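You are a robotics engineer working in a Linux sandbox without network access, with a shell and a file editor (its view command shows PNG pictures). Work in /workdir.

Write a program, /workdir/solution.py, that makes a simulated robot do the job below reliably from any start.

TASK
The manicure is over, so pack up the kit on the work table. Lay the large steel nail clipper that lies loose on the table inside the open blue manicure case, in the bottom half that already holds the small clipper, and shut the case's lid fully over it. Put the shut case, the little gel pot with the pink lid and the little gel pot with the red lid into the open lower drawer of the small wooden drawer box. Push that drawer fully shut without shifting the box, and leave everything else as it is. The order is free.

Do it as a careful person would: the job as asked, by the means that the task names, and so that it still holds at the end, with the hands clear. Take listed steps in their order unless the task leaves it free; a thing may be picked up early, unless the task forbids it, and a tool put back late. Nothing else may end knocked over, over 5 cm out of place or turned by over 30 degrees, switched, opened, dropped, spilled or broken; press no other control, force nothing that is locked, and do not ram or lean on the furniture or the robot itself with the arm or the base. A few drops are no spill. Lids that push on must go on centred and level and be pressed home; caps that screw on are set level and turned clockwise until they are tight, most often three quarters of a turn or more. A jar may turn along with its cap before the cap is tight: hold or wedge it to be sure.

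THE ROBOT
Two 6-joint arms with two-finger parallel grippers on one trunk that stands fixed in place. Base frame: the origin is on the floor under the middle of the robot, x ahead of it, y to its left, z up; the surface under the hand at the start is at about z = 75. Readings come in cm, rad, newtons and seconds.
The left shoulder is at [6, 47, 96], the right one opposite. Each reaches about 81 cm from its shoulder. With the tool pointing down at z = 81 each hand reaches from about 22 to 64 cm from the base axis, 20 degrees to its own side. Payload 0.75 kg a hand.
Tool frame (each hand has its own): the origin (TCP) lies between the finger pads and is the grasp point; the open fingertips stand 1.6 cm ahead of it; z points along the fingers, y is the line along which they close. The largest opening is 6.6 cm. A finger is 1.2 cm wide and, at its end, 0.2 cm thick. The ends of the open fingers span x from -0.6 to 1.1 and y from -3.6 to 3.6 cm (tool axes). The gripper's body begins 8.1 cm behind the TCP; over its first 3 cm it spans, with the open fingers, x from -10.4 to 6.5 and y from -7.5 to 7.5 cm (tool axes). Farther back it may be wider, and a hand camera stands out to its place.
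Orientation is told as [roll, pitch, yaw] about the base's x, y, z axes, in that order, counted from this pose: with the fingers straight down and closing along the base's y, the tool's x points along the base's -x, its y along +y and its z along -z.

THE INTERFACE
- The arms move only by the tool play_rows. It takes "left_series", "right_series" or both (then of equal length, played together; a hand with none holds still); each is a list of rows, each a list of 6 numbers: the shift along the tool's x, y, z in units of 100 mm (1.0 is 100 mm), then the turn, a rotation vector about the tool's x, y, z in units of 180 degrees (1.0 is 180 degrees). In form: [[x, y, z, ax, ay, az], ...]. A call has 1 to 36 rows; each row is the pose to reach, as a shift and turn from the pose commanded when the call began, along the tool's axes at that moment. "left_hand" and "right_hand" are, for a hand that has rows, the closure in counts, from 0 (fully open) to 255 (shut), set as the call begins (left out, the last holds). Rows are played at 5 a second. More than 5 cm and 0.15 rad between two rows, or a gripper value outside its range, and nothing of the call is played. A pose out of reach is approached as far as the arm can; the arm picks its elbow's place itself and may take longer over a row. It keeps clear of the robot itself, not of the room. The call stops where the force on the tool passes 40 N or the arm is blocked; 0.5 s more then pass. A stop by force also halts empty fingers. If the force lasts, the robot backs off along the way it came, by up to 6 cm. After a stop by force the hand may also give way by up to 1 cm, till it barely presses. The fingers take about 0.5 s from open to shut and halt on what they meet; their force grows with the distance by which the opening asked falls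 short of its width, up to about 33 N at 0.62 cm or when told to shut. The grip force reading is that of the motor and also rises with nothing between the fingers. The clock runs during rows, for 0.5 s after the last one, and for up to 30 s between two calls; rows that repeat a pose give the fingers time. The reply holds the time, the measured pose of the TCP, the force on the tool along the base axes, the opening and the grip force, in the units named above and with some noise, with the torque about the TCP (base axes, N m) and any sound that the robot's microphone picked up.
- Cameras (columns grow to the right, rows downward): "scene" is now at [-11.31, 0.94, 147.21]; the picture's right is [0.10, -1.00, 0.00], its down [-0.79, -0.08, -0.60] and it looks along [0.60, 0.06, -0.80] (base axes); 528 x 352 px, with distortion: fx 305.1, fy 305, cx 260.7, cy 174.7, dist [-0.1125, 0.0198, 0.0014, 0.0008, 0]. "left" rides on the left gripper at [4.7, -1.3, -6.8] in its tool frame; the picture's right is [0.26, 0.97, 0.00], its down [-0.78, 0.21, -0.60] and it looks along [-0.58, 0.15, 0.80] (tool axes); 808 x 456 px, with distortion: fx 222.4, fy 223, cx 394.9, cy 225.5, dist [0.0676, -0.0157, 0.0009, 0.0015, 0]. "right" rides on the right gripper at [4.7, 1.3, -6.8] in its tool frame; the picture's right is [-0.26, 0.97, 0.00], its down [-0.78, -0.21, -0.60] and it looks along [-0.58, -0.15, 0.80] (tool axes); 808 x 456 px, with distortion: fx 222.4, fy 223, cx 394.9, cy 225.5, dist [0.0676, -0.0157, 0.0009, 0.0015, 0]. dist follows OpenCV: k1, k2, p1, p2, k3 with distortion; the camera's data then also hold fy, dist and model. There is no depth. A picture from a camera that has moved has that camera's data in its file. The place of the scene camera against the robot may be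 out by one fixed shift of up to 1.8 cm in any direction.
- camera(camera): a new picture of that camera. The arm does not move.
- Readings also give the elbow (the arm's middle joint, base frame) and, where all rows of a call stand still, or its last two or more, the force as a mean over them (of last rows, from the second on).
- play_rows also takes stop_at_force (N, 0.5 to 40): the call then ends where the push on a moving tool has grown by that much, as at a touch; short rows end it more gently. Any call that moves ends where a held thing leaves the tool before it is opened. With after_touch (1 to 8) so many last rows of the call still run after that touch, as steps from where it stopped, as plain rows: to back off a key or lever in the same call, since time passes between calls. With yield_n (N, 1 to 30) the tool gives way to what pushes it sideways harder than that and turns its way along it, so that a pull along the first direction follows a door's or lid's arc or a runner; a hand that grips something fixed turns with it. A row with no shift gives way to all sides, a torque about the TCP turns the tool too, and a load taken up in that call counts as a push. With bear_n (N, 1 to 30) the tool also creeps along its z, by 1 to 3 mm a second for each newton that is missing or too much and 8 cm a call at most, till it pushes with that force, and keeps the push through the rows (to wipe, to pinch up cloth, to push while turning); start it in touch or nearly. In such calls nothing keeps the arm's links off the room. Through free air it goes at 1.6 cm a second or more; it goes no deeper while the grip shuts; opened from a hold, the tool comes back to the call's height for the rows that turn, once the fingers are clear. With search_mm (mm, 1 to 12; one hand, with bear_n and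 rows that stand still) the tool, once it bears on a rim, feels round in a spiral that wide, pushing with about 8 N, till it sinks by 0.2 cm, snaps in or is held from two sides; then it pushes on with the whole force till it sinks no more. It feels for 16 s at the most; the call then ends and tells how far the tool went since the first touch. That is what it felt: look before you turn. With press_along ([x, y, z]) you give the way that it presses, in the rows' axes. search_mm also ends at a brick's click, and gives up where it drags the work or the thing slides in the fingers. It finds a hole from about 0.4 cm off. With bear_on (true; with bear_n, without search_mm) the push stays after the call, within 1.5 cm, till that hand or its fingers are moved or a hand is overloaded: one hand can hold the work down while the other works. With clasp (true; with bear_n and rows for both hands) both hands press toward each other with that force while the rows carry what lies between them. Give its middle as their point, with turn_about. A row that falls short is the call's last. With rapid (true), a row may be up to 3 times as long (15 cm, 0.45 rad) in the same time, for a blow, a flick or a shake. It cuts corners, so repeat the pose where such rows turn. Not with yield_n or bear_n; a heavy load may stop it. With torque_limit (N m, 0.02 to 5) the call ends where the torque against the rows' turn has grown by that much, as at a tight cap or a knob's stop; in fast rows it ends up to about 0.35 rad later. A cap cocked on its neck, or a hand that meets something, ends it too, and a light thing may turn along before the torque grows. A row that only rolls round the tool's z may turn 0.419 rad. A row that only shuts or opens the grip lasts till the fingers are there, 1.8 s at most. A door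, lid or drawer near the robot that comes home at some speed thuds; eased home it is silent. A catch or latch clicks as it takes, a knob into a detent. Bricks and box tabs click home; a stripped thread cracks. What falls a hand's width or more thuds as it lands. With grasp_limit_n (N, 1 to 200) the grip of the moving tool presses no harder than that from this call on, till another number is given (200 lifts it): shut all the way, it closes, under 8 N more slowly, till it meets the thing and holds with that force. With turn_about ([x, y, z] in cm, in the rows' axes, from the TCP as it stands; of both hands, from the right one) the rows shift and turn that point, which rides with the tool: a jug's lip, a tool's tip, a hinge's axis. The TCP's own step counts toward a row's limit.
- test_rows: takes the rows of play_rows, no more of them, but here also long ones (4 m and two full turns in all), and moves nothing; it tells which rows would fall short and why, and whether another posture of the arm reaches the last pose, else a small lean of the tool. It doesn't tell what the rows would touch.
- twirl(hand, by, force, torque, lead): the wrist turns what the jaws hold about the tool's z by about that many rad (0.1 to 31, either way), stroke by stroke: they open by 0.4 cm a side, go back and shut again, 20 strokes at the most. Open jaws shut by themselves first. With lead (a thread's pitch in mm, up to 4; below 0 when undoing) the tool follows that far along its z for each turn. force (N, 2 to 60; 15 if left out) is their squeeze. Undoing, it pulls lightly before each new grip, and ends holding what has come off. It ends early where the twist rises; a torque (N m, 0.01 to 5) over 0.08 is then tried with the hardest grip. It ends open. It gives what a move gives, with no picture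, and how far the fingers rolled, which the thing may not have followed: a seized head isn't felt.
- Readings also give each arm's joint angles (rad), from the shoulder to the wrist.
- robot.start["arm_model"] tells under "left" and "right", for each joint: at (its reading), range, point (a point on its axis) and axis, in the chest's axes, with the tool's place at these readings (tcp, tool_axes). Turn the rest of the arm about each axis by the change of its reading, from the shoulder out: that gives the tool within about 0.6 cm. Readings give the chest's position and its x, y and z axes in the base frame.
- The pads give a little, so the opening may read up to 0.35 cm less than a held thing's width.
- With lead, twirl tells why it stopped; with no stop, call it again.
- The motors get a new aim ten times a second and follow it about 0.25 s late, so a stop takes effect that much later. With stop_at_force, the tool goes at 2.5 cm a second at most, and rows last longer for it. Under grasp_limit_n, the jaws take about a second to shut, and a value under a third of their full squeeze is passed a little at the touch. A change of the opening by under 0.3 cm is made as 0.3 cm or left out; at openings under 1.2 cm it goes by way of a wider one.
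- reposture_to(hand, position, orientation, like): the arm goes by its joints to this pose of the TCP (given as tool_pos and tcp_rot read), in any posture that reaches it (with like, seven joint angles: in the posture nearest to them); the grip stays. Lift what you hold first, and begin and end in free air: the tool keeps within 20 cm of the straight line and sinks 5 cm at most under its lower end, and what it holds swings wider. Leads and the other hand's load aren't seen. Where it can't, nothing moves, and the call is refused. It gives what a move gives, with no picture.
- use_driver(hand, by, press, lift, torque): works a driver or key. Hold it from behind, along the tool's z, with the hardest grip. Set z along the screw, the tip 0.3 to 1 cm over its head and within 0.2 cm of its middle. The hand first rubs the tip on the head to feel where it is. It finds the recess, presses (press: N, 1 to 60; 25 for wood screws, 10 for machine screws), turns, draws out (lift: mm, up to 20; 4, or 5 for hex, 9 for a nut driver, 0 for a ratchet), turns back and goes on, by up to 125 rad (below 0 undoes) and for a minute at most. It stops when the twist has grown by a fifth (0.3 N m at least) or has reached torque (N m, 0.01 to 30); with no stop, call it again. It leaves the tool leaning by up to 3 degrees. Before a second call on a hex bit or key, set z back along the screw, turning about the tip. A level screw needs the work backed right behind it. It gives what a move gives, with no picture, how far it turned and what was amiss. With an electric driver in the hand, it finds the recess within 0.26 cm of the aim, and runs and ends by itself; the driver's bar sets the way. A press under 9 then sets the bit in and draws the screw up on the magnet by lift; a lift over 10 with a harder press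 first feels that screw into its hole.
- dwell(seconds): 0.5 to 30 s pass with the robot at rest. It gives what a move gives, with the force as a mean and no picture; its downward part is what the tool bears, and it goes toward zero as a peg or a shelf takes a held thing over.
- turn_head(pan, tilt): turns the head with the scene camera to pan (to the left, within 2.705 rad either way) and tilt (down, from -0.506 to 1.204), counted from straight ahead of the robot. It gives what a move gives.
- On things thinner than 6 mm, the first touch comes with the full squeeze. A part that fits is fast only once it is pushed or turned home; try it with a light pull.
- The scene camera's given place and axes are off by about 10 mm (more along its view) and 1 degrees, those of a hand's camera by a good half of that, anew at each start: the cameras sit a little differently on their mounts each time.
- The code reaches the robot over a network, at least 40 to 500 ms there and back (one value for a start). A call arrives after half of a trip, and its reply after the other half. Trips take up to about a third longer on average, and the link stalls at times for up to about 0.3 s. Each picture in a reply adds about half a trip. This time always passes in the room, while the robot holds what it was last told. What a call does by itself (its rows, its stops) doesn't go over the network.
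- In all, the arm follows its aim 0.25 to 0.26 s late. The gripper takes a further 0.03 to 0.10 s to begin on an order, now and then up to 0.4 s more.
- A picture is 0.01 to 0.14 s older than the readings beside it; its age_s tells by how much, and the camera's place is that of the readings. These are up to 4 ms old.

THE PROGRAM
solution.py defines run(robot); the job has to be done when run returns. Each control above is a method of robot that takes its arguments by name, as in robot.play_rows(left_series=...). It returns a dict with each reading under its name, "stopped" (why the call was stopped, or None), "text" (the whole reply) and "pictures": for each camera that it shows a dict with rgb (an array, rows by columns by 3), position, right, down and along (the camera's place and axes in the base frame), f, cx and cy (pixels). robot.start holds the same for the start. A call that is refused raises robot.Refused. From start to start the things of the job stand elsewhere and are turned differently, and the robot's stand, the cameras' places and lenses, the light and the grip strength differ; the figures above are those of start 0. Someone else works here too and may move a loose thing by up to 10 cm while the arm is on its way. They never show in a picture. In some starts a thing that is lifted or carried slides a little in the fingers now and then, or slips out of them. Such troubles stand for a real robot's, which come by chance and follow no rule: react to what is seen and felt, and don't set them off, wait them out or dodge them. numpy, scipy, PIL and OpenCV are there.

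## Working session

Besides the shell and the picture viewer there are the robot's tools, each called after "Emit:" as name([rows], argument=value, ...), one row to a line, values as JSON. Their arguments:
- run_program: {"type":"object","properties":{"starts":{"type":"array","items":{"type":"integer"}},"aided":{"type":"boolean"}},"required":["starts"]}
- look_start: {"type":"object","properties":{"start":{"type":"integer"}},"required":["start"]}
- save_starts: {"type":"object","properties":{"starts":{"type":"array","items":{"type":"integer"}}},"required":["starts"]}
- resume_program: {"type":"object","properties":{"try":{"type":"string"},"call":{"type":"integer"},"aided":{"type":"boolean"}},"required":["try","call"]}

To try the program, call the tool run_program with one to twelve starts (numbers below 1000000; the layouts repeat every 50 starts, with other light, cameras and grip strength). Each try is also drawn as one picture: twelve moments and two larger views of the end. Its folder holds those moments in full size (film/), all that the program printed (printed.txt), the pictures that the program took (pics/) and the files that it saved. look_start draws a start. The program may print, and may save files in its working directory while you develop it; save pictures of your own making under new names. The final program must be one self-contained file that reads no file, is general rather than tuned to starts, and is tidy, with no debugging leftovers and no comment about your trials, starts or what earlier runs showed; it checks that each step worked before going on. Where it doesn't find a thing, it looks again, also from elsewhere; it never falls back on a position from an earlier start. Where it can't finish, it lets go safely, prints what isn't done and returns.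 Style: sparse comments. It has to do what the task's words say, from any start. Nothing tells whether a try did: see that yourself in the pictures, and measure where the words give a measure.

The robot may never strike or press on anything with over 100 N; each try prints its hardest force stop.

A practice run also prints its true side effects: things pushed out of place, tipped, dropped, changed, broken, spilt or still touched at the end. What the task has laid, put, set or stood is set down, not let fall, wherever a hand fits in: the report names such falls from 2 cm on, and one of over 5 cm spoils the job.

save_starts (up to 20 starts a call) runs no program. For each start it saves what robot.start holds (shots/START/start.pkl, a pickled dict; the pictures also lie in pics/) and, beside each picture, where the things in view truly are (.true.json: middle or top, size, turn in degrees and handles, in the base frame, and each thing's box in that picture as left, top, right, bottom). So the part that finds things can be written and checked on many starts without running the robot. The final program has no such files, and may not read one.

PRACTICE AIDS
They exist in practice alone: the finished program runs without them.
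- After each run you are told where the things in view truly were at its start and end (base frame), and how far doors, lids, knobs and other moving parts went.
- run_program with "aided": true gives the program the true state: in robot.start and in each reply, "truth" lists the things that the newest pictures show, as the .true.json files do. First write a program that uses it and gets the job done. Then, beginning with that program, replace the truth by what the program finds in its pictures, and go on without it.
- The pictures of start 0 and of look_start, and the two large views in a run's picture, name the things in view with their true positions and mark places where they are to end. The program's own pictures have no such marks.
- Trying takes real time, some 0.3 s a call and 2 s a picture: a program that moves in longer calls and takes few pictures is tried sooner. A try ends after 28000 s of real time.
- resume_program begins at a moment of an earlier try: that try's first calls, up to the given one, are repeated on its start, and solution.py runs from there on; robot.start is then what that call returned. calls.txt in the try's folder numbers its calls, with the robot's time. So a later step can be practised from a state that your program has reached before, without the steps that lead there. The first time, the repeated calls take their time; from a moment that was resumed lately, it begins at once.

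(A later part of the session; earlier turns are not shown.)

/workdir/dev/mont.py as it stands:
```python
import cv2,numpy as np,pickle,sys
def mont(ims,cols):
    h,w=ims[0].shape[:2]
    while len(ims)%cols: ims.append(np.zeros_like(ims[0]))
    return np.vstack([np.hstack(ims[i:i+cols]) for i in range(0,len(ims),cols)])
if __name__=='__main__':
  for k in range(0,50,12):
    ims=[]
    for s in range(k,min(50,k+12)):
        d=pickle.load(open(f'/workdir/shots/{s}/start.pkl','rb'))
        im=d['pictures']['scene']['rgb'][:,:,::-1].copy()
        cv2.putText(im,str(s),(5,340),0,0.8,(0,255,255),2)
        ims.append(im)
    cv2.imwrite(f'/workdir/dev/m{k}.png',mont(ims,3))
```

View /workdir/dev/m0.png

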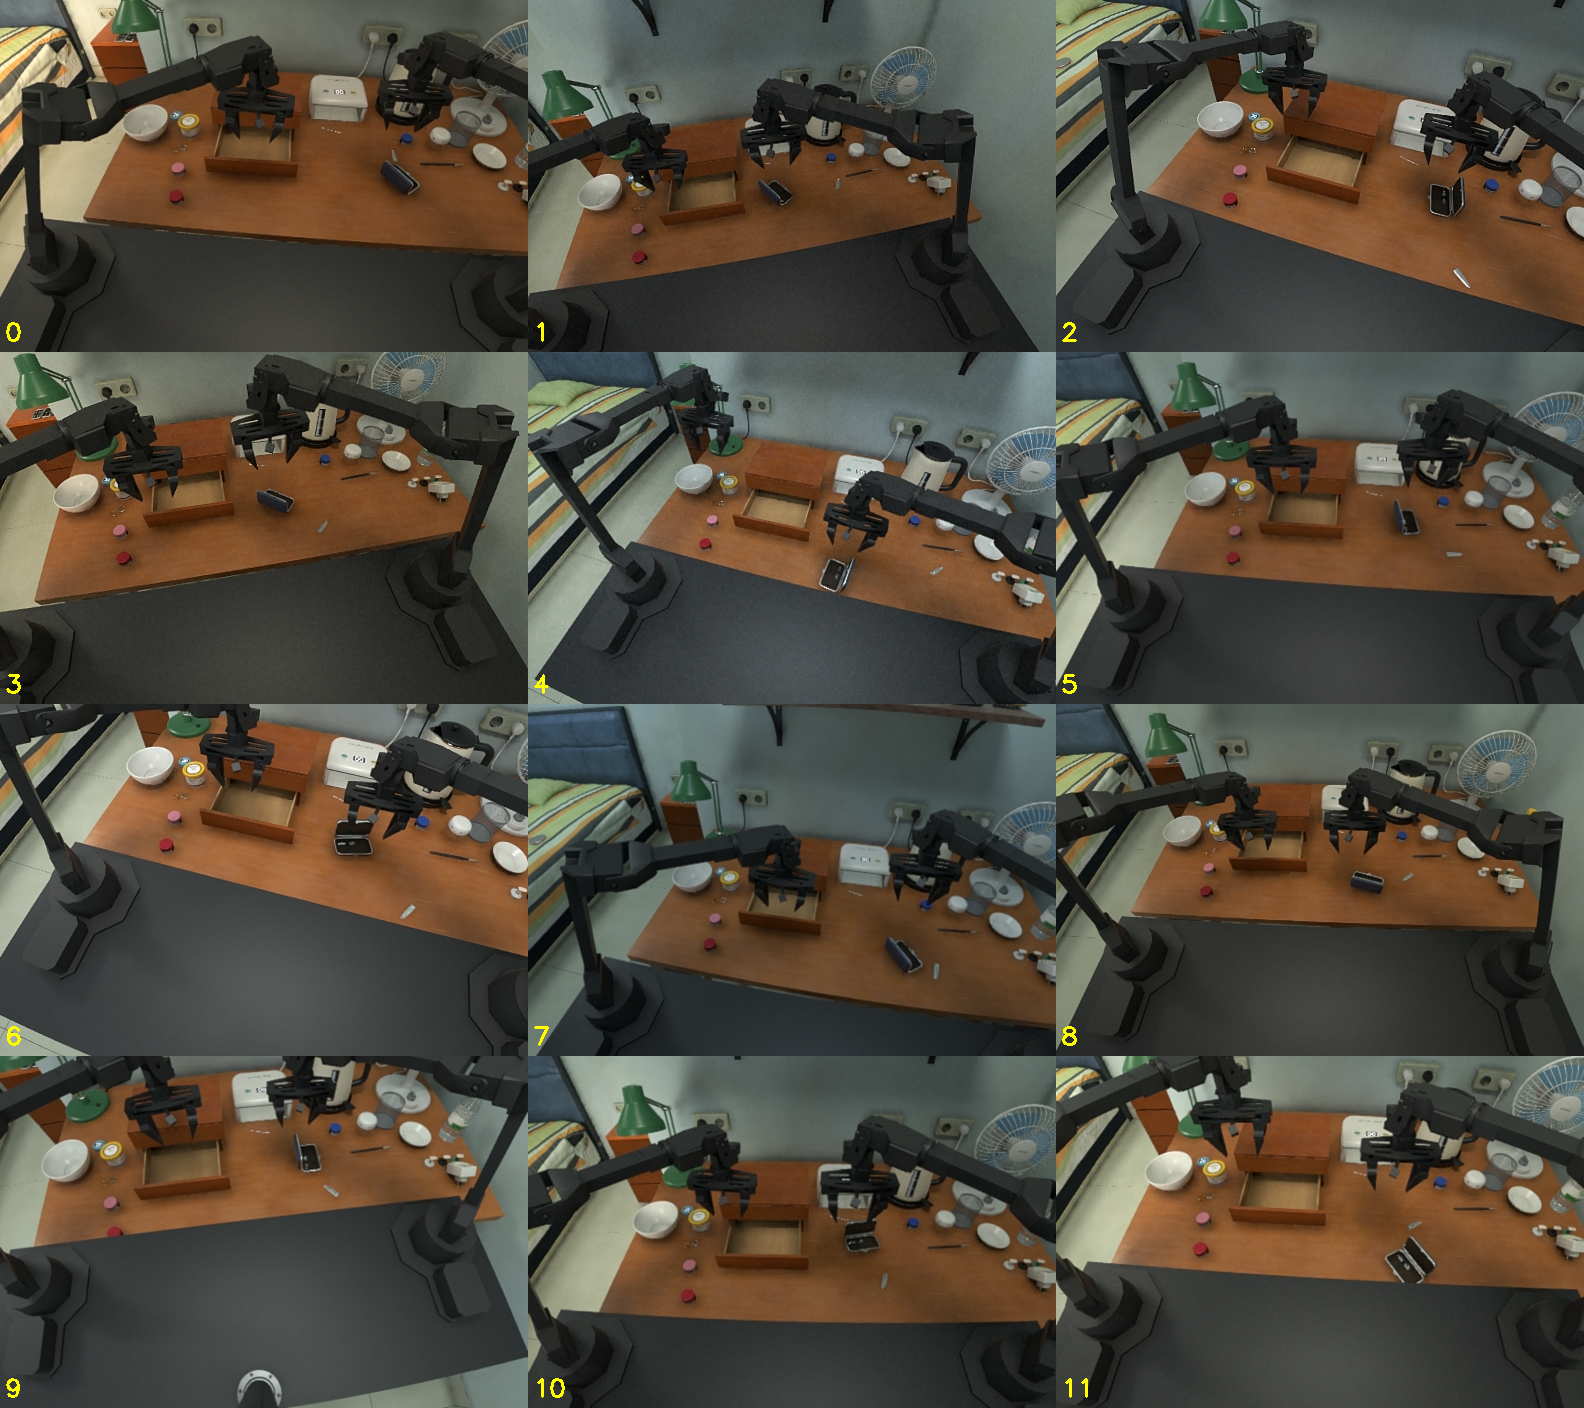

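```bash
cd /workdir; python3 - <<'E'
import sys; sys.path.insert(0,'/workdir/dev')
from mont import *
ims=[]
for s in [2,6,9,11,13,15,26,28]:
    d=pickle.load(open(f'/workdir/shots/{s}/start.pkl','rb'))
    im=d['pictures']['right']['rgb'][:,:,::-1].copy()
    cv2.putText(im,str(s),(5,440),0,0.8,(0,255,255),2)
    ims.append(im)
cv2.imwrite('dev/a.png',mont(ims,2))
for s in range(0,50,3):
    d=pickle.load(open(f'/workdir/shots/{s}/start.pkl','rb'))
    p=d['pictures']
    print(s,d['head pan, tilt'],p['scene']['position'],p['scene']['f'],p['scene']['rgb'].shape,p['right']['f'],p['right']['cx'],p['right']['cy'],p['right']['dist'],p['left']['f'],p['right']['rgb'].shape,d['left_tool_pos'],d['right_tool_pos'],d['chest position'])
E
```

```text
0 [0.099, 0.922] [-11.31   0.94 147.21] 305.1 (352, 528, 3) 222.4 394.9 225.5 [ 0.0676 -0.0157  0.0009  0.0015  0.    ] 222.4 (456, 808, 3) [34.57, 7.54, 100.38] [41.32, -26.06, 99.98] [0.02, 0.01, 96.0]
3 [-0.204, 0.942] [-11.63  -1.88 147.02] 277.8 (352, 528, 3) 222.4 394.9 225.5 [ 0.0676 -0.0157  0.0009  0.0015  0.    ] 222.4 (456, 808, 3) [32.58, 14.01, 100.14] [33.22, -12.28, 104.37] [0.01, 0.01, 95.99]
6 [0.267, 1.08] [-12.98   2.1  145.82] 298.1 (352, 528, 3) 222.4 394.9 225.5 [ 0.0676 -0.0157  0.0009  0.0015  0.    ] 222.4 (456, 808, 3) [36.34, 20.56, 95.96] [33.96, -9.76, 92.58] [0.01, 0.0, 96.0]
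9 [-0.129, 1.136] [-13.3   -0.95 145.39] 283.0 (352, 528, 3) 222.4 394.9 225.5 [ 0.0676 -0.0157  0.0009  0.0015  0.    ] 222.4 (456, 808, 3) [33.35, 11.81, 98.98] [38.08, -17.22, 95.26] [-0.01, -0.01, 96.01]
12 [0.091, 0.834] [-10.62   0.91 148.07] 260.4 (352, 528, 3) 222.4 394.9 225.5 [ 0.0676 -0.0157  0.0009  0.0015  0.    ] 222.4 (456, 808, 3) [31.94, 15.41, 105.0] [33.19, -12.31, 102.25] [-0.01, -0.01, 96.01]
15 [-0.106, 0.773] [-10.21  -1.13 148.69] 248.0 (352, 528, 3) 222.4 394.9 225.5 [ 0.0676 -0.0157  0.0009  0.0015  0.    ] 222.4 (456, 808, 3) [41.26, 33.77, 103.86] [28.03, -7.52, 103.8] [-0.01, 0.01, 96.02]
18 [0.045, 0.993] [-11.89   0.4  146.55] 279.2 (352, 528, 3) 222.4 394.9 225.5 [ 0.0676 -0.0157  0.0009  0.0015  0.    ] 222.4 (456, 808, 3) [35.77, 21.64, 100.11] [34.1, -9.42, 102.24] [-0.01, -0.0, 96.0]
21 [-0.126, 1.031] [-12.31  -1.07 146.21] 294.4 (352, 528, 3) 222.4 394.9 225.5 [ 0.0676 -0.0157  0.0009  0.0015  0.    ] 222.4 (456, 808, 3) [39.48, 13.73, 95.06] [38.72, -22.06, 98.27] [-0.01, 0.01, 96.01]
24 [0.045, 0.988] [-11.85   0.39 146.6 ] 258.6 (352, 528, 3) 222.4 394.9 225.5 [ 0.0676 -0.0157  0.0009  0.0015  0.    ] 222.4 (456, 808, 3) [40.09, 25.01, 98.09] [33.47, -11.63, 103.67] [-0.02, -0.01, 96.01]
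27 [0.003, 1.114] [-1.3030e+01  3.0000e-02  1.4556e+02] 263.2 (352, 528, 3) 222.4 394.9 225.5 [ 0.0676 -0.0157  0.0009  0.0015  0.    ] 222.4 (456, 808, 3) [35.33, 22.42, 105.56] [35.05, -4.85, 95.92] [0.01, -0.0, 95.99]
30 [0.106, 0.794] [-10.36   1.11 148.47] 248.8 (352, 528, 3) 222.4 394.9 225.5 [ 0.0676 -0.0157  0.0009  0.0015  0.    ] 222.4 (456, 808, 3) [31.86, 15.52, 102.28] [38.88, -15.2, 97.65] [-0.01, -0.0, 96.0]
33 [-0.072, 0.995] [-11.92  -0.62 146.54] 249.7 (352, 528, 3) 222.4 394.9 225.5 [ 0.0676 -0.0157  0.0009  0.0015  0.    ] 222.4 (456, 808, 3) [28.46, 5.67, 105.08] [35.11, -22.67, 102.24] [0.0, -0.0, 96.0]
36 [0.093, 0.913] [-11.24   0.89 147.28] 289.3 (352, 528, 3) 222.4 394.9 225.5 [ 0.0676 -0.0157  0.0009  0.0015  0.    ] 222.4 (456, 808, 3) [36.68, 20.22, 102.53] [33.35, -12.0, 103.08] [-0.03, -0.0, 95.99]
39 [0.086, 1.04] [-12.34   0.71 146.15] 315.0 (352, 528, 3) 222.4 394.9 225.5 [ 0.0676 -0.0157  0.0009  0.0015  0.    ] 222.4 (456, 808, 3) [32.19, 14.79, 100.32] [32.9, -13.02, 98.76] [0.0, -0.01, 96.0]
42 [-0.19, 1.061] [-12.66  -1.55 145.98] 240.9 (352, 528, 3) 222.4 394.9 225.5 [ 0.0676 -0.0157  0.0009  0.0015  0.    ] 222.4 (456, 808, 3) [32.81, 13.32, 99.8] [33.6, -11.08, 100.2] [-0.0, 0.0, 95.99]
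45 [0.284, 0.976] [-12.1    2.53 146.7 ] 266.1 (352, 528, 3) 222.4 394.9 225.5 [ 0.0676 -0.0157  0.0009  0.0015  0.    ] 222.4 (456, 808, 3) [43.62, 25.7, 95.81] [40.07, -11.7, 94.96] [0.01, 0.01, 95.99]
48 [0.033, 0.993] [-11.89   0.29 146.55] 270.3 (352, 528, 3) 222.4 394.9 225.5 [ 0.0676 -0.0157  0.0009  0.0015  0.    ] 222.4 (456, 808, 3) [32.94, 13.18, 103.73] [33.49, -11.49, 103.75] [0.01, 0.01, 96.01]
```

View /workdir/dev/a.png

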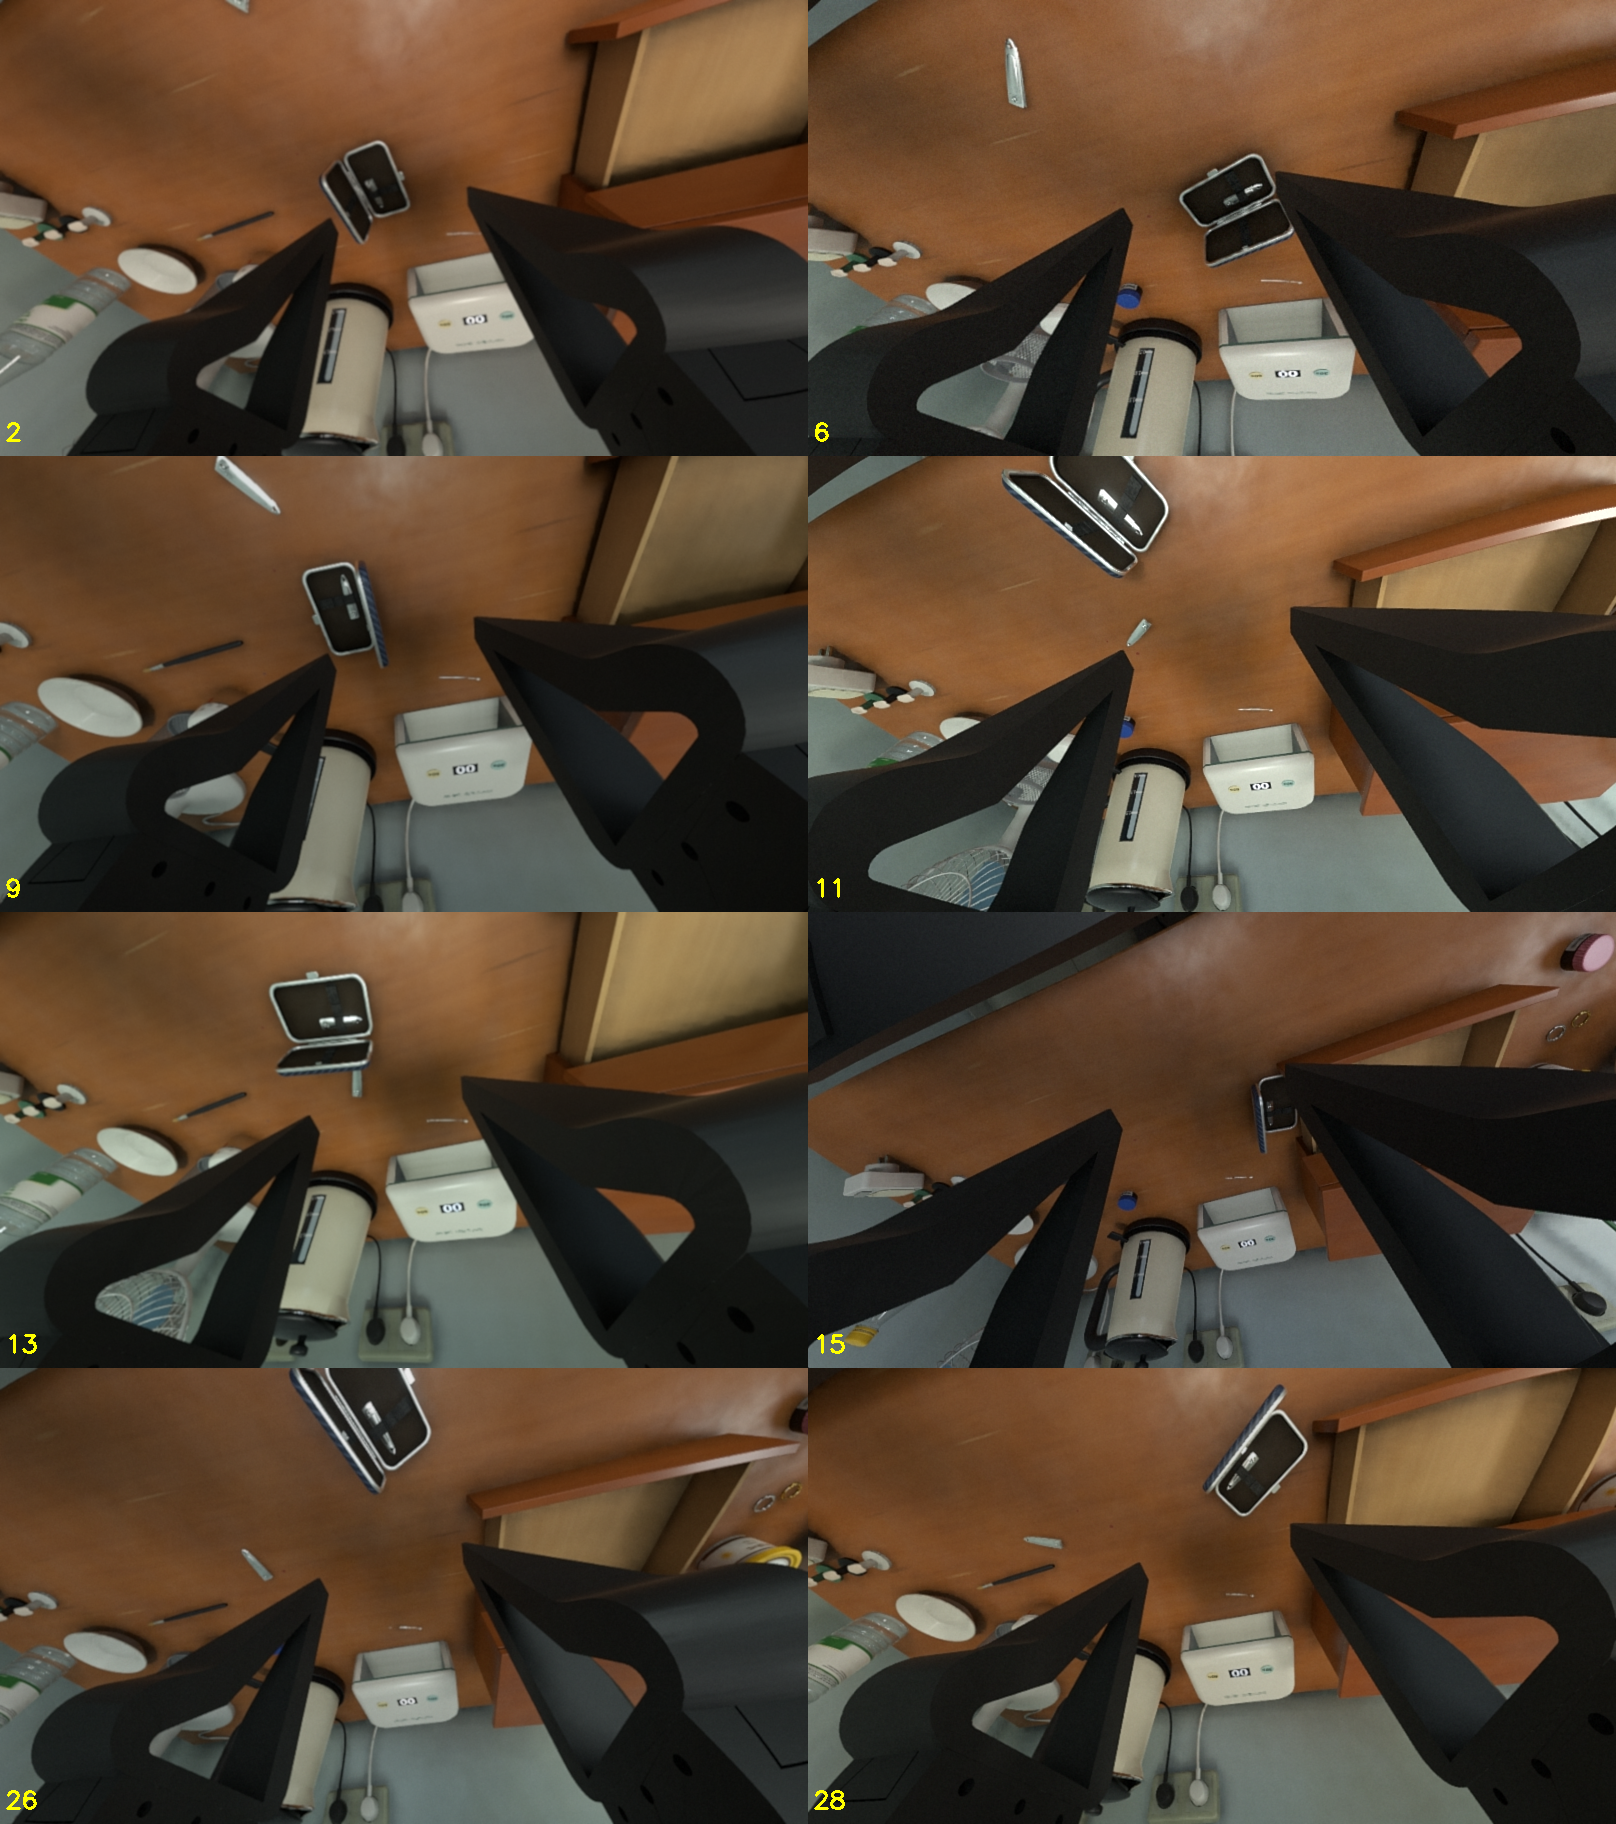

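```bash
cd /workdir; cat > dev/base0.py <<'E'
import numpy as np, pickle, time
from scipy.spatial.transform import Rotation as Rot
DOWN=np.diag([-1.,1,-1])
def rpy(a): return Rot.from_euler('xyz',a).as_matrix()@DOWN
def ori(yaw,tilt=0.): return Rot.from_euler('z',yaw).as_matrix()@Rot.from_euler('y',-tilt).as_matrix()@DOWN
class B:
    def __init__(s,robot):
        s.r=robot; s.last=robot.start; s.log=[robot.start]
    def rec(s,x):
        s.log.append(x); 
        if 'left_tool_pos' in x: s.last=x
        return x
    def pose(s,h): return np.array(s.last[h+'_tool_pos']),rpy(s.last[h+'_tcp_rot'])
    def rows(s,h,p,R,step=2.5,astep=0.12):
        p0,R0=s.pose(h)
        d=R0.T@(np.array(p)-p0); w=Rot.from_matrix(R0.T@R).as_rotvec()
        n=int(max(1,np.ceil(np.linalg.norm(d)/step),np.ceil(np.linalg.norm(w)/astep)))
        return [list(np.r_[d/10*k/n,w/np.pi*k/n]) for k in range(1,n+1)]
    def go(s,h,p,R,grip=None,step=2.5,**kw):
        a={h+'_series':s.rows(h,p,R,step)}
        if grip is not None: a[h+'_hand']=grip
        t=time.time()
        x=s.rec(s.r.play_rows(**a,**kw))
        p1,R1=s.pose(h)
        print('go',h,np.round(p,2),'err',np.round(p1-p,2),np.round(np.degrees(Rot.from_matrix(R1@R.T).as_rotvec()),1),'F',x[h+'_wrist_force'],'open',x[h+'_opening'],x['stopped'],'clk',x['clock'],list(x.get('pictures',{})),'%.1fs'%(time.time()-t))
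        return x
    def cam(s,c): return s.rec(s.r.camera(camera=c))
    def save(s): pickle.dump(s.log,open('log.pkl','wb'))
def truth(x): 
    t=x['truth']
    return {k['name']:k for k in (t['things'] if isinstance(t,dict) else t)}
E
cat dev/base0.py > solution.py; cat >> solution.py <<'E'
def run(robot):
    b=B(robot)
    T=truth(robot.start); print(list(T))
    c=np.array(T['manicure case']['centre']); yaw=np.radians(T['manicure case']['yaw'])
    x=b.go('right',[c[0],c[1],92],ori(0)); print(x['text']); print(x.keys())
    x=b.cam('right'); print(x['text']); print(x.keys())
    b.go('right',[c[0],c[1],92],ori(0))
    b.go('right',[c[0],c[1],92],ori(0))
    for y in (yaw,yaw+np.pi/2,yaw-np.pi/2):
        b.go('right',[c[0],c[1],90],ori(y))
        b.go('right',[c[0],c[1],85],ori(y)); b.cam('right')
        b.go('right',[c[0],c[1],90],ori(y))
    b.go('right',[c[0],c[1],92],ori(0),grip=128); b.cam('right')
    b.go('right',[c[0],c[1],92],ori(0),grip=255); b.cam('right')
    print(robot.test_rows(right_series=b.rows('right',[22,-35,77],ori(0,0.4),100,10)))
    x=robot.turn_head(pan=0,tilt=0.9); print(x['text']); print(x.keys())
    b.save()
E
```

```text
(no output)
```

Emit:
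run_program(starts=[0], aided=true)

```text
start 0: the program ran to its end; ended at 33 s after 22 calls; force stops 0; side effects: none; picture: runs/005_start0/film.png
truly, at the start (base frame, cm): large nail clipper middle [54.6, -34.8, 75.1], turned -179.0 degrees; manicure case middle [44.7, -34.9, 75.7], turned 39.0 degrees; blue manicure case lid middle [42.1, -31.6, 79.1], turned to 92.3 degrees (shut 0.0, open 180.0); inside of the drawer box lower drawer top [49.8, 10.0, 76.6], turned -90.0 degrees; pink gel pot middle [42.0, 32.0, 76.0], turned -90.0 degrees; red gel pot middle [32.0, 30.0, 76.0], turned -90.0 degrees; drawer box lower drawer middle [49.5, 10.0, 77.8], slid to 14.0 (shut 0.0, open 14.5); blue set small nail clipper lever middle [43.1, -34.4, 75.8], turned to -0.0 degrees (shut 0.0, open 174.0); blue set small clipper elastic middle [42.8, -34.7, 75.7], slid to 0.24 (shut 0.0, open 0.6); blue set spare elastic middle [43.6, -35.8, 75.5], slid to -0.0 (shut 0.0, open 0.6); blue set large clipper elastic middle [44.5, -36.8, 75.6], slid to -0.0 (shut 0.0, open 0.6); blue case clasp button middle [46.7, -37.3, 76.2], slid to -0.0 (shut 0.0, open 0.2); blue set large nail clipper lever middle [54.0, -34.8, 75.4], turned to -0.0 degrees (shut 0.0, open 174.0); blue set large nail clipper jaw middle [54.1, -34.8, 75.3], turned to -0.0 degrees (shut 0.0, open 2.0); red gel pot lid middle [32.0, 30.0, 76.9], turned -90.0 degrees; drawer box upper drawer middle [63.5, 10.0, 84.4], slid to 0.0 (shut 0.0, open 14.5)
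truly, at the end (base frame, cm): large nail clipper middle [54.6, -34.8, 75.1], turned -179.0 degrees; manicure case middle [44.7, -34.9, 75.7], turned 39.0 degrees; blue manicure case lid middle [42.1, -31.6, 79.1], turned to 92.3 degrees (shut 0.0, open 180.0); inside of the drawer box lower drawer top [49.8, 10.0, 76.6], turned -90.0 degrees; pink gel pot middle [42.0, 32.0, 76.0], turned -90.0 degrees; red gel pot middle [32.0, 30.0, 76.0], turned -90.0 degrees; drawer box lower drawer middle [49.5, 10.0, 77.8], slid to 14.0 (shut 0.0, open 14.5); blue case clasp button middle [46.7, -37.3, 76.2], slid to -0.0 (shut 0.0, open 0.2); blue set small nail clipper lever middle [43.1, -34.4, 75.8], turned to -0.0 degrees (shut 0.0, open 174.0); blue set small nail clipper jaw middle [43.1, -34.5, 75.7], turned to -0.0 degrees (shut 0.0, open 2.0); blue set small clipper elastic middle [42.8, -34.7, 75.7], slid to 0.24 (shut 0.0, open 0.6); blue set large clipper elastic middle [44.5, -36.8, 75.6], slid to -0.0 (shut 0.0, open 0.6); blue set spare elastic middle [43.6, -35.8, 75.5], slid to -0.0 (shut 0.0, open 0.6); small nail clipper middle [42.7, -34.8, 75.5], turned 39.0 degrees; blue set large nail clipper lever middle [54.0, -34.8, 75.4], turned to -0.0 degrees (shut 0.0, open 174.0); blue set large nail clipper jaw middle [54.1, -34.8, 75.3], turned to -0.0 degrees (shut 0.0, open 2.0)
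truly, parts that move: blue manicure case lid turns from 0 (shut) to 180 (open) degrees: 92.3 at the start, 92.3 to 92.3 on the way, 92.3 at the end; drawer box lower drawer slides from 0 (shut) to 145 (open) mm: 140 at the start, 140 to 140 on the way, 140 at the end; blue set small nail clipper lever turns from 0 (shut) to 174 (open) degrees: -0 at the start, -0 to -0 on the way, -0 at the end; blue set small clipper elastic slides from 0 (shut) to 6 (open) mm: 2.4 at the start, 2.4 to 2.4 on the way, 2.4 at the end; blue set spare elastic slides from 0 (shut) to 6 (open) mm: -0 at the start, -0 to -0 on the way, -0 at the end; blue set large clipper elastic slides from 0 (shut) to 6 (open) mm: -0 at the start, -0 to -0 on the way, -0 at the end; blue case clasp button slides from 0 (shut) to 2 (open) mm: -0 at the start, -0 to -0 on the way, -0 at the end; blue set large nail clipper lever turns from 0 (shut) to 174 (open) degrees: -0 at the start, -0 to -0 on the way, -0 at the end
 'handles': [[42.0, -35.4, 75.7]], 'moves': 'turns', 'axis': [-0.62, 0.78, -0.06], 'pivot': [44.1, -33.7, 75.9], 'now': -0.0, 'shut_open': [0.0, 174.0]}, {'name': 'blue set small nail clipper jaw', 'centre': [43.1, -34.5, 75.7], 'moves': 'turns', 'axis': [-0.62, 0.78, -0.06], 'pivot': [41.4, -35.8, 75.5], 'now': -0.0, 'shut_open': [0.0, 2.0]}, {'name': 'blue set small clipper elastic', 'centre': [42.8, -34.7, 75.7], 'moves': 'slides', 'axis': [-0.04, 0.05, 1.0], 'now': 0.24, 'shut_open': [0.0, 0.6]}, {'name': 'blue set large clipper elastic', 'centre': [44.5, -36.8, 75.6], 'moves': 'slides', 'axis': [-0.04, 0.05, 1.0], 'now': -0.0, 'shut_open': [0.0, 0.6]}, {'name': 'blue set spare elastic', 'centre': [43.6, -35.8, 75.5], 'moves': 'slides', 'axis': [-0.04, 0.05, 1.0], 'now': -0.0, 'shut_open':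 [0.0, 0.6]}, {'name': 'small nail clipper', 'centre': [42.7, -34.8, 75.5], 'size': [4.8, 1.0, 0.2], 'yaw': 39.0, 'tilt': 4, 'foot_top_z': [75.3, 75.6]}, {'name': 'blue set large nail clipper lever', 'centre': [54.0, -34.8, 75.4], 'handles': [[55.7, -34.8, 75.3]], 'moves': 'turns', 'axis': [0.01, -1.0, 0.0], 'pivot': [52.5, -34.8, 75.5], 'now': -0.0, 'shut_open': [0.0, 174.0]}, {'name': 'blue set large nail clipper jaw', 'centre': [54.1, -34.8, 75.3], 'moves': 'turns', 'axis': [0.01, -1.0, 0.0], 'pivot': [56.4, -34.8, 75.1], 'now': -0.0, 'shut_open': [0.0, 2.0]}], 'pictures': {}}
clock: 32.7
left_tool_pos: [34.56, 7.59, 100.44]
left_tcp_rot: [0.014, 0.012, 0.0]
left_wrist_force: [-1.1, 0.5, -0.6]
left_moment: [0.01, -0.01, 0.01]
left_opening: 6.59
left_grip_force: 0.1
left_joint angles: [0.942, 0.476, 0.0, 1.079, 0.002, 1.606, 0.942]
left_elbow: [17.19, 31.6, 119.9]
right_tool_pos: [44.8, -34.98, 92.39]
right_tcp_rot: [0.004, -0.002, 0.005]
right_wrist_force: [-2.3, 0.1, -5.4]
right_moment: [-0.03, 0.01, 0.0]
right_opening: 0.0
right_grip_force: 25.9
right_joint angles: [0.298, 0.236, 0.0, 1.724, 0.003, 1.178, 0.293]
right_elbow: [18.21, -43.19, 123.8]
chest position: [0.02, 0.01, 96.0]
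chest axes: [[1.0, 0.0, 0.0], [0.0, 1.0, 0.0], [0.0, 0.0, 1.0]]
head pan, tilt: [0.002, 0.899]
dict_keys(['stopped', 'text', 'clock', 'left_tool_pos', 'left_tcp_rot', 'left_wrist_force', 'left_moment', 'left_opening', 'left_grip_force', 'left_joint angles', 'left_elbow', 'right_tool_pos', 'right_tcp_rot', 'right_wrist_force', 'right_moment', 'right_opening', 'right_grip_force', 'right_joint angles', 'right_elbow', 'chest position', 'chest axes', 'head pan, tilt', 'truth', 'pictures'])
```

```bash
cd /workdir/runs/005_start0; ls . pics film; cut -c1-260 printed.txt | grep -v -E '^(left_|right_|chest|head|clock)' | head -40; cat calls.txt | cut -c1-150 | head -8
```

```text
.:
calls.txt
film
film.png
log.pkl
pics
printed.txt
solution.py

film:
00_0s.png
01_0s.png
02_6s.png
03_6s.png
04_13s.png
05_13s.png
06_23s.png
07_23s.png
08_29s.png
09_29s.png
10_33s.png
11_33s.png

pics:
000_left.json
000_left.png
000_right.json
000_right.png
000_scene.json
000_scene.png
002_right.json
002_right.png
008_right.json
008_right.png
013_right.json
013_right.png
018_right.json
018_right.png
022_right.json
022_right.png
024_right.json
024_right.png
['large nail clipper', 'manicure case', 'blue manicure case lid', 'inside of the drawer box lower drawer', 'pink gel pot', 'red gel pot', 'drawer box lower drawer', 'blue set small nail clipper lever', 'blue set small clipper elastic', 'blue set spare elastic'
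go right [ 44.7 -34.9  92. ] err [0.01 0.32 0.7 ] [ 0.3 -0.4 -0.1] F [3.1, 1.7, 6.3] open 6.59 None clk 1.7 [] 0.9s
right joints allow a turn about the tool's z of: [2.618, -3.316]
dict_keys(['stopped', 'text', 'clock', 'left_tool_pos', 'left_tcp_rot', 'left_wrist_force', 'left_moment', 'left_opening', 'left_grip_force', 'left_joint angles', 'left_elbow', 'right_tool_pos', 'right_tcp_rot', 'right_wrist_force', 'right_moment', 'right_open
taken
dict_keys(['stopped', 'text', 'taken', 'truth', 'pictures'])
go right [ 44.7 -34.9  92. ] err [-0.01  0.07 -0.01] [ 0.4 -0.6 -0.1] F [3.4, 2.0, 6.2] open 6.59 None clk 3.3 [] 0.7s
go right [ 44.7 -34.9  92. ] err [-0.19 -0.25 -0.45] [-0.3  0.7  0.3] F [-14.7, -3.8, -2.3] open 6.59 None clk 4.4 [] 0.6s
go right [ 44.7 -34.9  90. ] err [ 0.31 -0.15  0.39] [ 0.1 -0.4 -0.7] F [4.5, 0.8, 6.1] open 6.59 None clk 6.4 [] 1.2s
go right [ 44.7 -34.9  85. ] err [0.18 0.13 0.09] [-0.  -0.2  0.2] F [4.2, 0.5, 5.1] open 6.59 None clk 7.9 [] 1.0s
go right [ 44.7 -34.9  90. ] err [-0.57 -0.08 -2.01] [-0.6  2.1  0.2] F [-1.8, -1.1, -8.6] open 6.59 None clk 9.6 [] 0.8s
go right [ 44.7 -34.9  90. ] err [-0.09 -0.05  0.32] [-0.3  0.3  0.1] F [-1.7, -0.8, -9.1] open 6.59 None clk 13.5 [] 2.2s
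go right [ 44.7 -34.9  85. ] err [0.69 0.17 1.67] [ 0.6 -2.2  0.3] F [3.2, 2.0, 5.3] open 6.59 None clk 14.9 [] 1.0s
go right [ 44.7 -34.9  90. ] err [-0.56 -0.1  -1.69] [-0.4  1.9 -0.1] F [-2.3, 0.3, -8.0] open 6.59 None clk 16.6 [] 0.8s
go right [ 44.7 -34.9  90. ] err [ 0.07 -0.2   0.06] [0.1 0.2 0.2] F [-1.8, -0.6, -8.1] open 6.59 None clk 22.9 [] 3.5s
go right [ 44.7 -34.9  85. ] err [0.71 0.29 1.62] [ 0.7 -2.2 -0.2] F [4.4, 0.4, 5.5] open 6.59 None clk 24.4 [] 1.1s
go right [ 44.7 -34.9  90. ] err [-0.54 -0.11 -1.76] [-0.8  2.  -0.3] F [-1.9, -1.5, -8.4] open 6.59 None clk 26.2 [] 0.9s
go right [ 44.7 -34.9  92. ] err [-0.15  0.1   0.1 ] [ 0.1  0.1 -0. ] F [-2.1, 0.7, -8.7] open 3.3 None clk 28.7 [] 1.5s
go right [ 44.7 -34.9  92. ] err [ 0.01 -0.09  0.32] [0.1 0.  0.3] F [-5.1, -0.6, -7.1] open 0.0 None clk 30.3 [] 0.8s
{'stopped': None, 'text': "right hand would fall short: row 1 (row 1: the arm would meet the robot's body; short by 3.2 cm and 0.052 rad; no clear posture reaches the last pose from here; it does with the tool turned by [0.0, 0.524, 0.0] rad about the base axe
dict_keys(['stopped', 'text', 'clock', 'left_tool_pos', 'left_tcp_rot', 'left_wrist_force', 'left_moment', 'left_opening', 'left_grip_force', 'left_joint angles', 'left_elbow', 'right_tool_pos', 'right_tcp_rot', 'right_wrist_force', 'right_moment', 'right_open
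1 1.7 s play_rows
2 2.1 s camera
3 3.3 s play_rows
4 4.4 s play_rows
5 6.4 s play_rows
6 7.9 s play_rows
7 8.2 s camera
8 9.6 s play_rows
```

View /workdir/runs/005_start0/film.png

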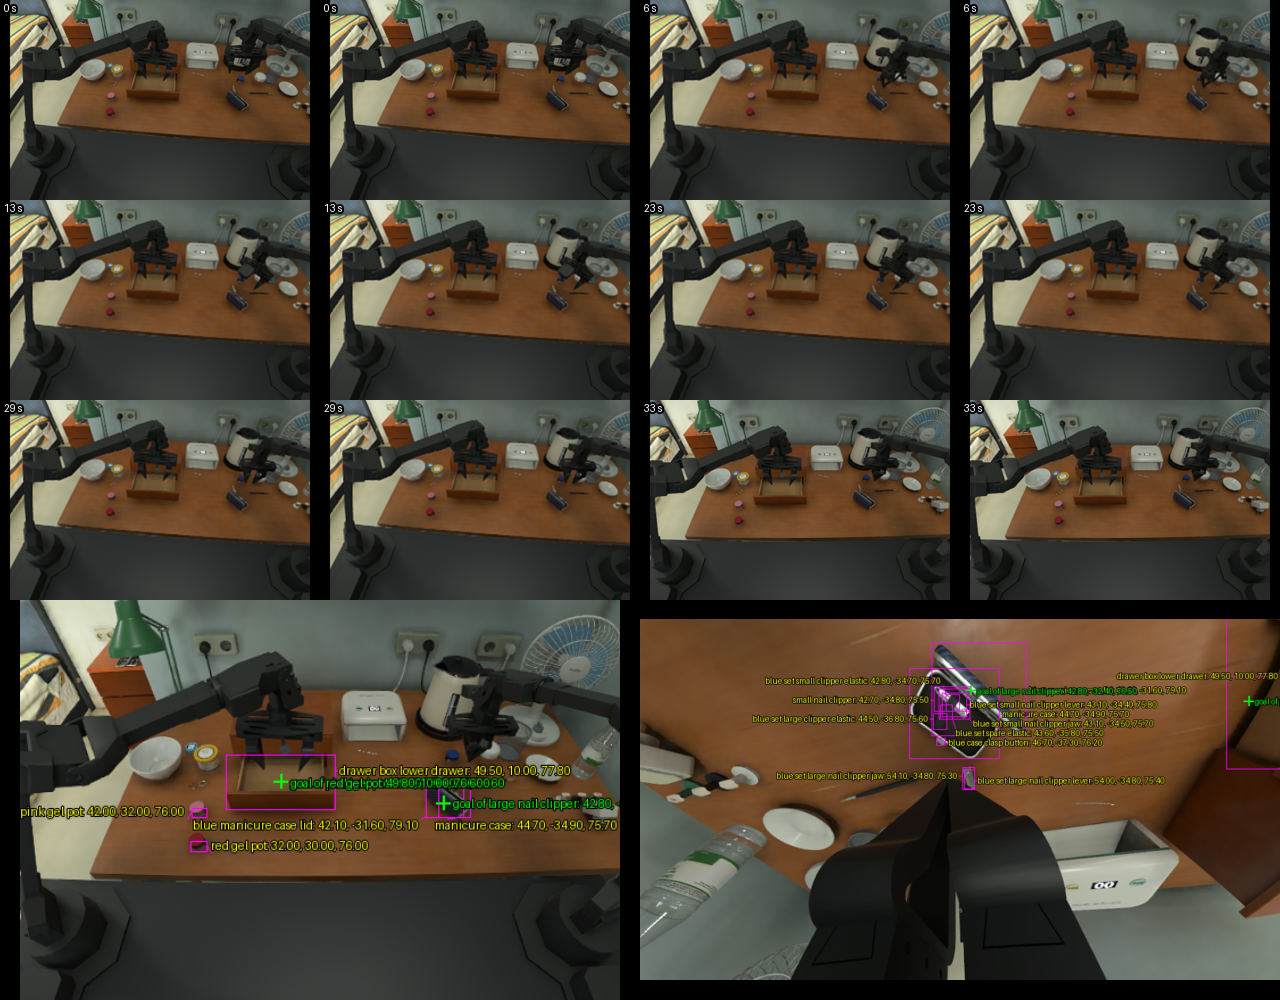

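```bash
cd /workdir/runs/005_start0; grep "would fall" printed.txt | cut -c1-700;  python3 - <<'E'
import sys; sys.path.insert(0,'/workdir/dev')
from mont import *
ims=[cv2.imread(f'pics/{n}_right.png') for n in ['008','013','018','022']]
cv2.imwrite('/workdir/dev/a.png',mont(ims,2))
E
```

```text
{'stopped': None, 'text': "right hand would fall short: row 1 (row 1: the arm would meet the robot's body; short by 3.2 cm and 0.052 rad; no clear posture reaches the last pose from here; it does with the tool turned by [0.0, 0.524, 0.0] rad about the base axes)", 'right hand would fall short': "row 1 (row 1: the arm would meet the robot's body; short by 3.2 cm and 0.052 rad; no clear posture reaches the last pose from here; it does with the tool turned by [0.0, 0.524, 0.0] rad about the base axes)", 'truth': [{'name': 'large nail clipper', 'centre': [54.6, -34.8, 75.1], 'size': [5.2, 1.3, 0.2], 'yaw': -179.0, 'tilt': 0, 'foot_top_z': [75.0, 75.2]}, {'name': 'manicure case', 'centre': [44.7,
```

View /workdir/dev/a.png

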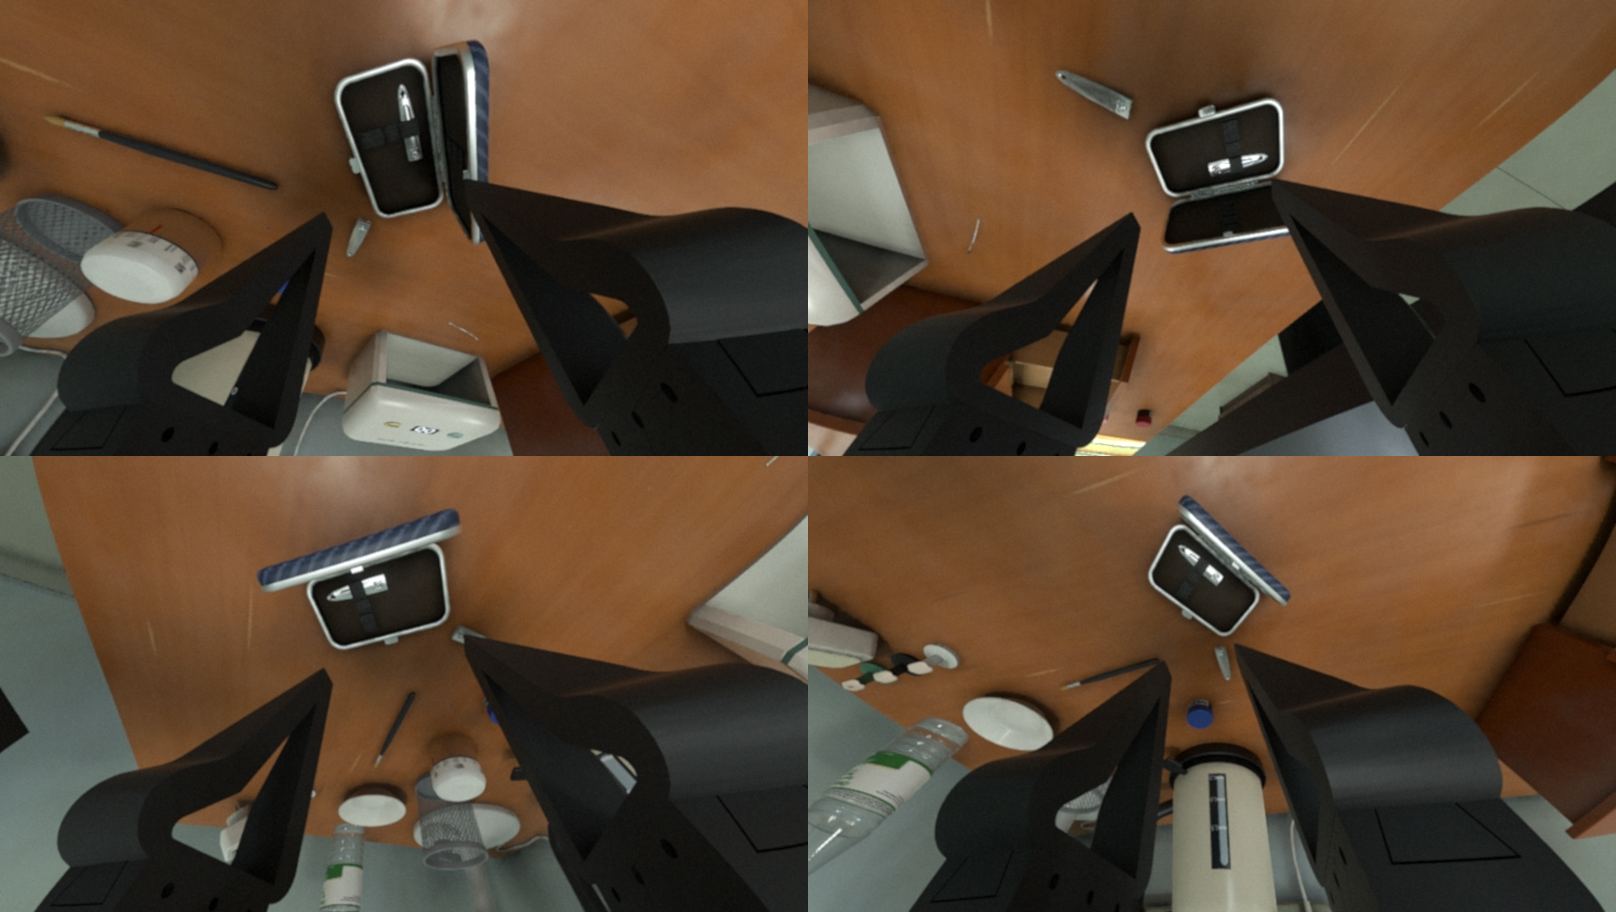

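```bash
cd /workdir; cat > dev/base0.py <<'E'
import numpy as np, pickle, time
from scipy.spatial.transform import Rotation as Rot
np.set_printoptions(suppress=True,linewidth=200,precision=3)
DOWN=np.diag([-1.,1,-1])
def Rx(a): c,s=np.cos(a),np.sin(a); return np.array([[1,0,0],[0,c,-s],[0,s,c]])
def Ry(a): c,s=np.cos(a),np.sin(a); return np.array([[c,0,s],[0,1,0],[-s,0,c]])
def Rz(a): c,s=np.cos(a),np.sin(a); return np.array([[c,-s,0],[s,c,0],[0,0,1]])
def rpy(a): return Rot.from_euler('xyz',a).as_matrix()@DOWN
def ori(yaw,tilt=0.,roll=0.): return Rz(yaw)@Ry(-tilt)@Rx(roll)@DOWN
L1,L2,L3,BEND=np.hypot(30,6),30.,20.,np.arctan2(6,30)
TOOL=np.array([[0,0,1.],[0,1,0],[-1,0,0]])
SG={'right':1,'left':-1}
def fk(h,q):
    s=SG[h]; A=Rz(s*q[0]); sh=np.array([6,-47.*s,96])
    el=sh+A@Ry(q[1]+BEND)@[0,0,L1]
    F=A@Ry(q[1]+q[2]-np.pi/2); w=el+F[:,0]*L2
    R=F@Rx(s*q[3])@Ry(q[4])@Rx(s*q[5])@TOOL
    return w+R[:,2]*L3,R
def ik(h,p,R):
    s=SG[h]; w=np.array(p)-R[:,2]*L3-[6,-47.*s,96]
    az=np.arctan2(w[1],w[0]); r=np.hypot(w[0],w[1]); D=min(np.linalg.norm(w),L1+L2-1e-3)
    a=np.arccos((L1*L1+D*D-L2*L2)/(2*L1*D)); b=np.arccos((L1*L1+L2*L2-D*D)/(2*L1*L2))
    q1=np.arctan2(r,w[2])-a-BEND; q2=np.pi-b+BEND
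    M=(Rz(az)@Ry(q1+q2-np.pi/2)).T@R@TOOL.T
    return np.array([s*az,q1,q2,s*np.arctan2(M[1,0],-M[2,0]),np.arccos(M[0,0]),s*np.arctan2(M[0,1],M[0,2])])
class B:
    def __init__(s,robot):
        s.r=robot; s.last=robot.start; s.log=[robot.start]
        s.cmd={h:(s.pose(h)[0],DOWN.copy()) for h in SG}
    def rec(s,x,**k):
        x=dict(x); x.update(k); x['cmd']=dict(s.cmd); s.log.append(x)
        if 'left_tool_pos' in x: s.last=x
        return x
    def pose(s,h): return np.array(s.last[h+'_tool_pos']),rpy(s.last[h+'_tcp_rot'])
    def q(s,h): return np.array(s.last[h+'_joint angles'])[[0,1,3,4,5,6]]
    def rows(s,h,p,R,step=2.5,astep=0.12):
        p0,R0=s.cmd[h]
        d=R0.T@(np.array(p)-p0); w=Rot.from_matrix(R0.T@R).as_rotvec()
        n=int(max(1,np.ceil(np.linalg.norm(d)/step),np.ceil(np.linalg.norm(w)/astep)))
        n=min(n,36)
        return [list(np.r_[d/10*k/n,w/np.pi*k/n]) for k in range(1,n+1)]
    def show(s,h,tag=''):
        p,R=s.cmd[h]; p1,R1=s.pose(h); x=s.last
        print(tag,h[0],np.round(p,2),'err',np.round(p1-p,2),'dq',np.round(1000*(s.q(h)-ik(h,p,R))).astype(int),'F',x[h+'_wrist_force'],'op',x[h+'_opening'],x['stopped'],x['clock'])
    def go(s,h,p,R,grip=None,step=2.5,hold=0,**kw):
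        r=s.rows(h,p,R,step); r+=[r[-1]]*hold
        a={h+'_series':r}
        if grip is not None: a[h+'_hand']=grip
        x=s.r.play_rows(**a,**kw)
        s.cmd[h]=(np.array(p,float),R); x=s.rec(x,hand=h); s.show(h)
        return x
    def rep(s,h,p,R):
        x=s.r.reposture_to(hand=h,position=list(map(float,p)),orientation=list(Rot.from_matrix(R@DOWN).as_euler('xyz')))
        s.cmd[h]=(np.array(p,float),R); x=s.rec(x,hand=h); s.show(h,'rep'); return x
    def cam(s,c): return s.rec(s.r.camera(camera=c),state={k:v for k,v in s.last.items() if k not in('pictures','truth','state')})
    def save(s): pickle.dump(s.log,open('log.pkl','wb'))
def truth(x): 
    t=x['truth']
    return {k['name']:k for k in (t['things'] if isinstance(t,dict) else t)}
E
cat dev/base0.py > solution.py; cat >> solution.py <<'E'
def run(robot):
    b=B(robot); h='right'
    print(fk(h,b.q(h))[0],b.pose(h)[0],fk('left',b.q('left'))[0],b.pose('left')[0])
    b.show(h)
    p=np.array([38,-15,90.]); R=ori(0)
    b.go(h,p,R)
    for i in range(3): b.rec(robot.dwell(seconds=1)); b.show(h,'dw')
    b.go(h,p,R); b.go(h,p,R,hold=5)
    b.rep(h,p+[0,0,3],R)
    b.go(h,p,R)
    for ax in range(3):
        print('axis',ax)
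        for d in [.2,.4,.6,.8,1.0,1.4,1.8,2.2,2.0,1.8,1.6,1.2,.8,.4,0]:
            b.go(h,p+np.eye(3)[ax]*d,R)
    b.save()
E
```

```text
(no output)
```

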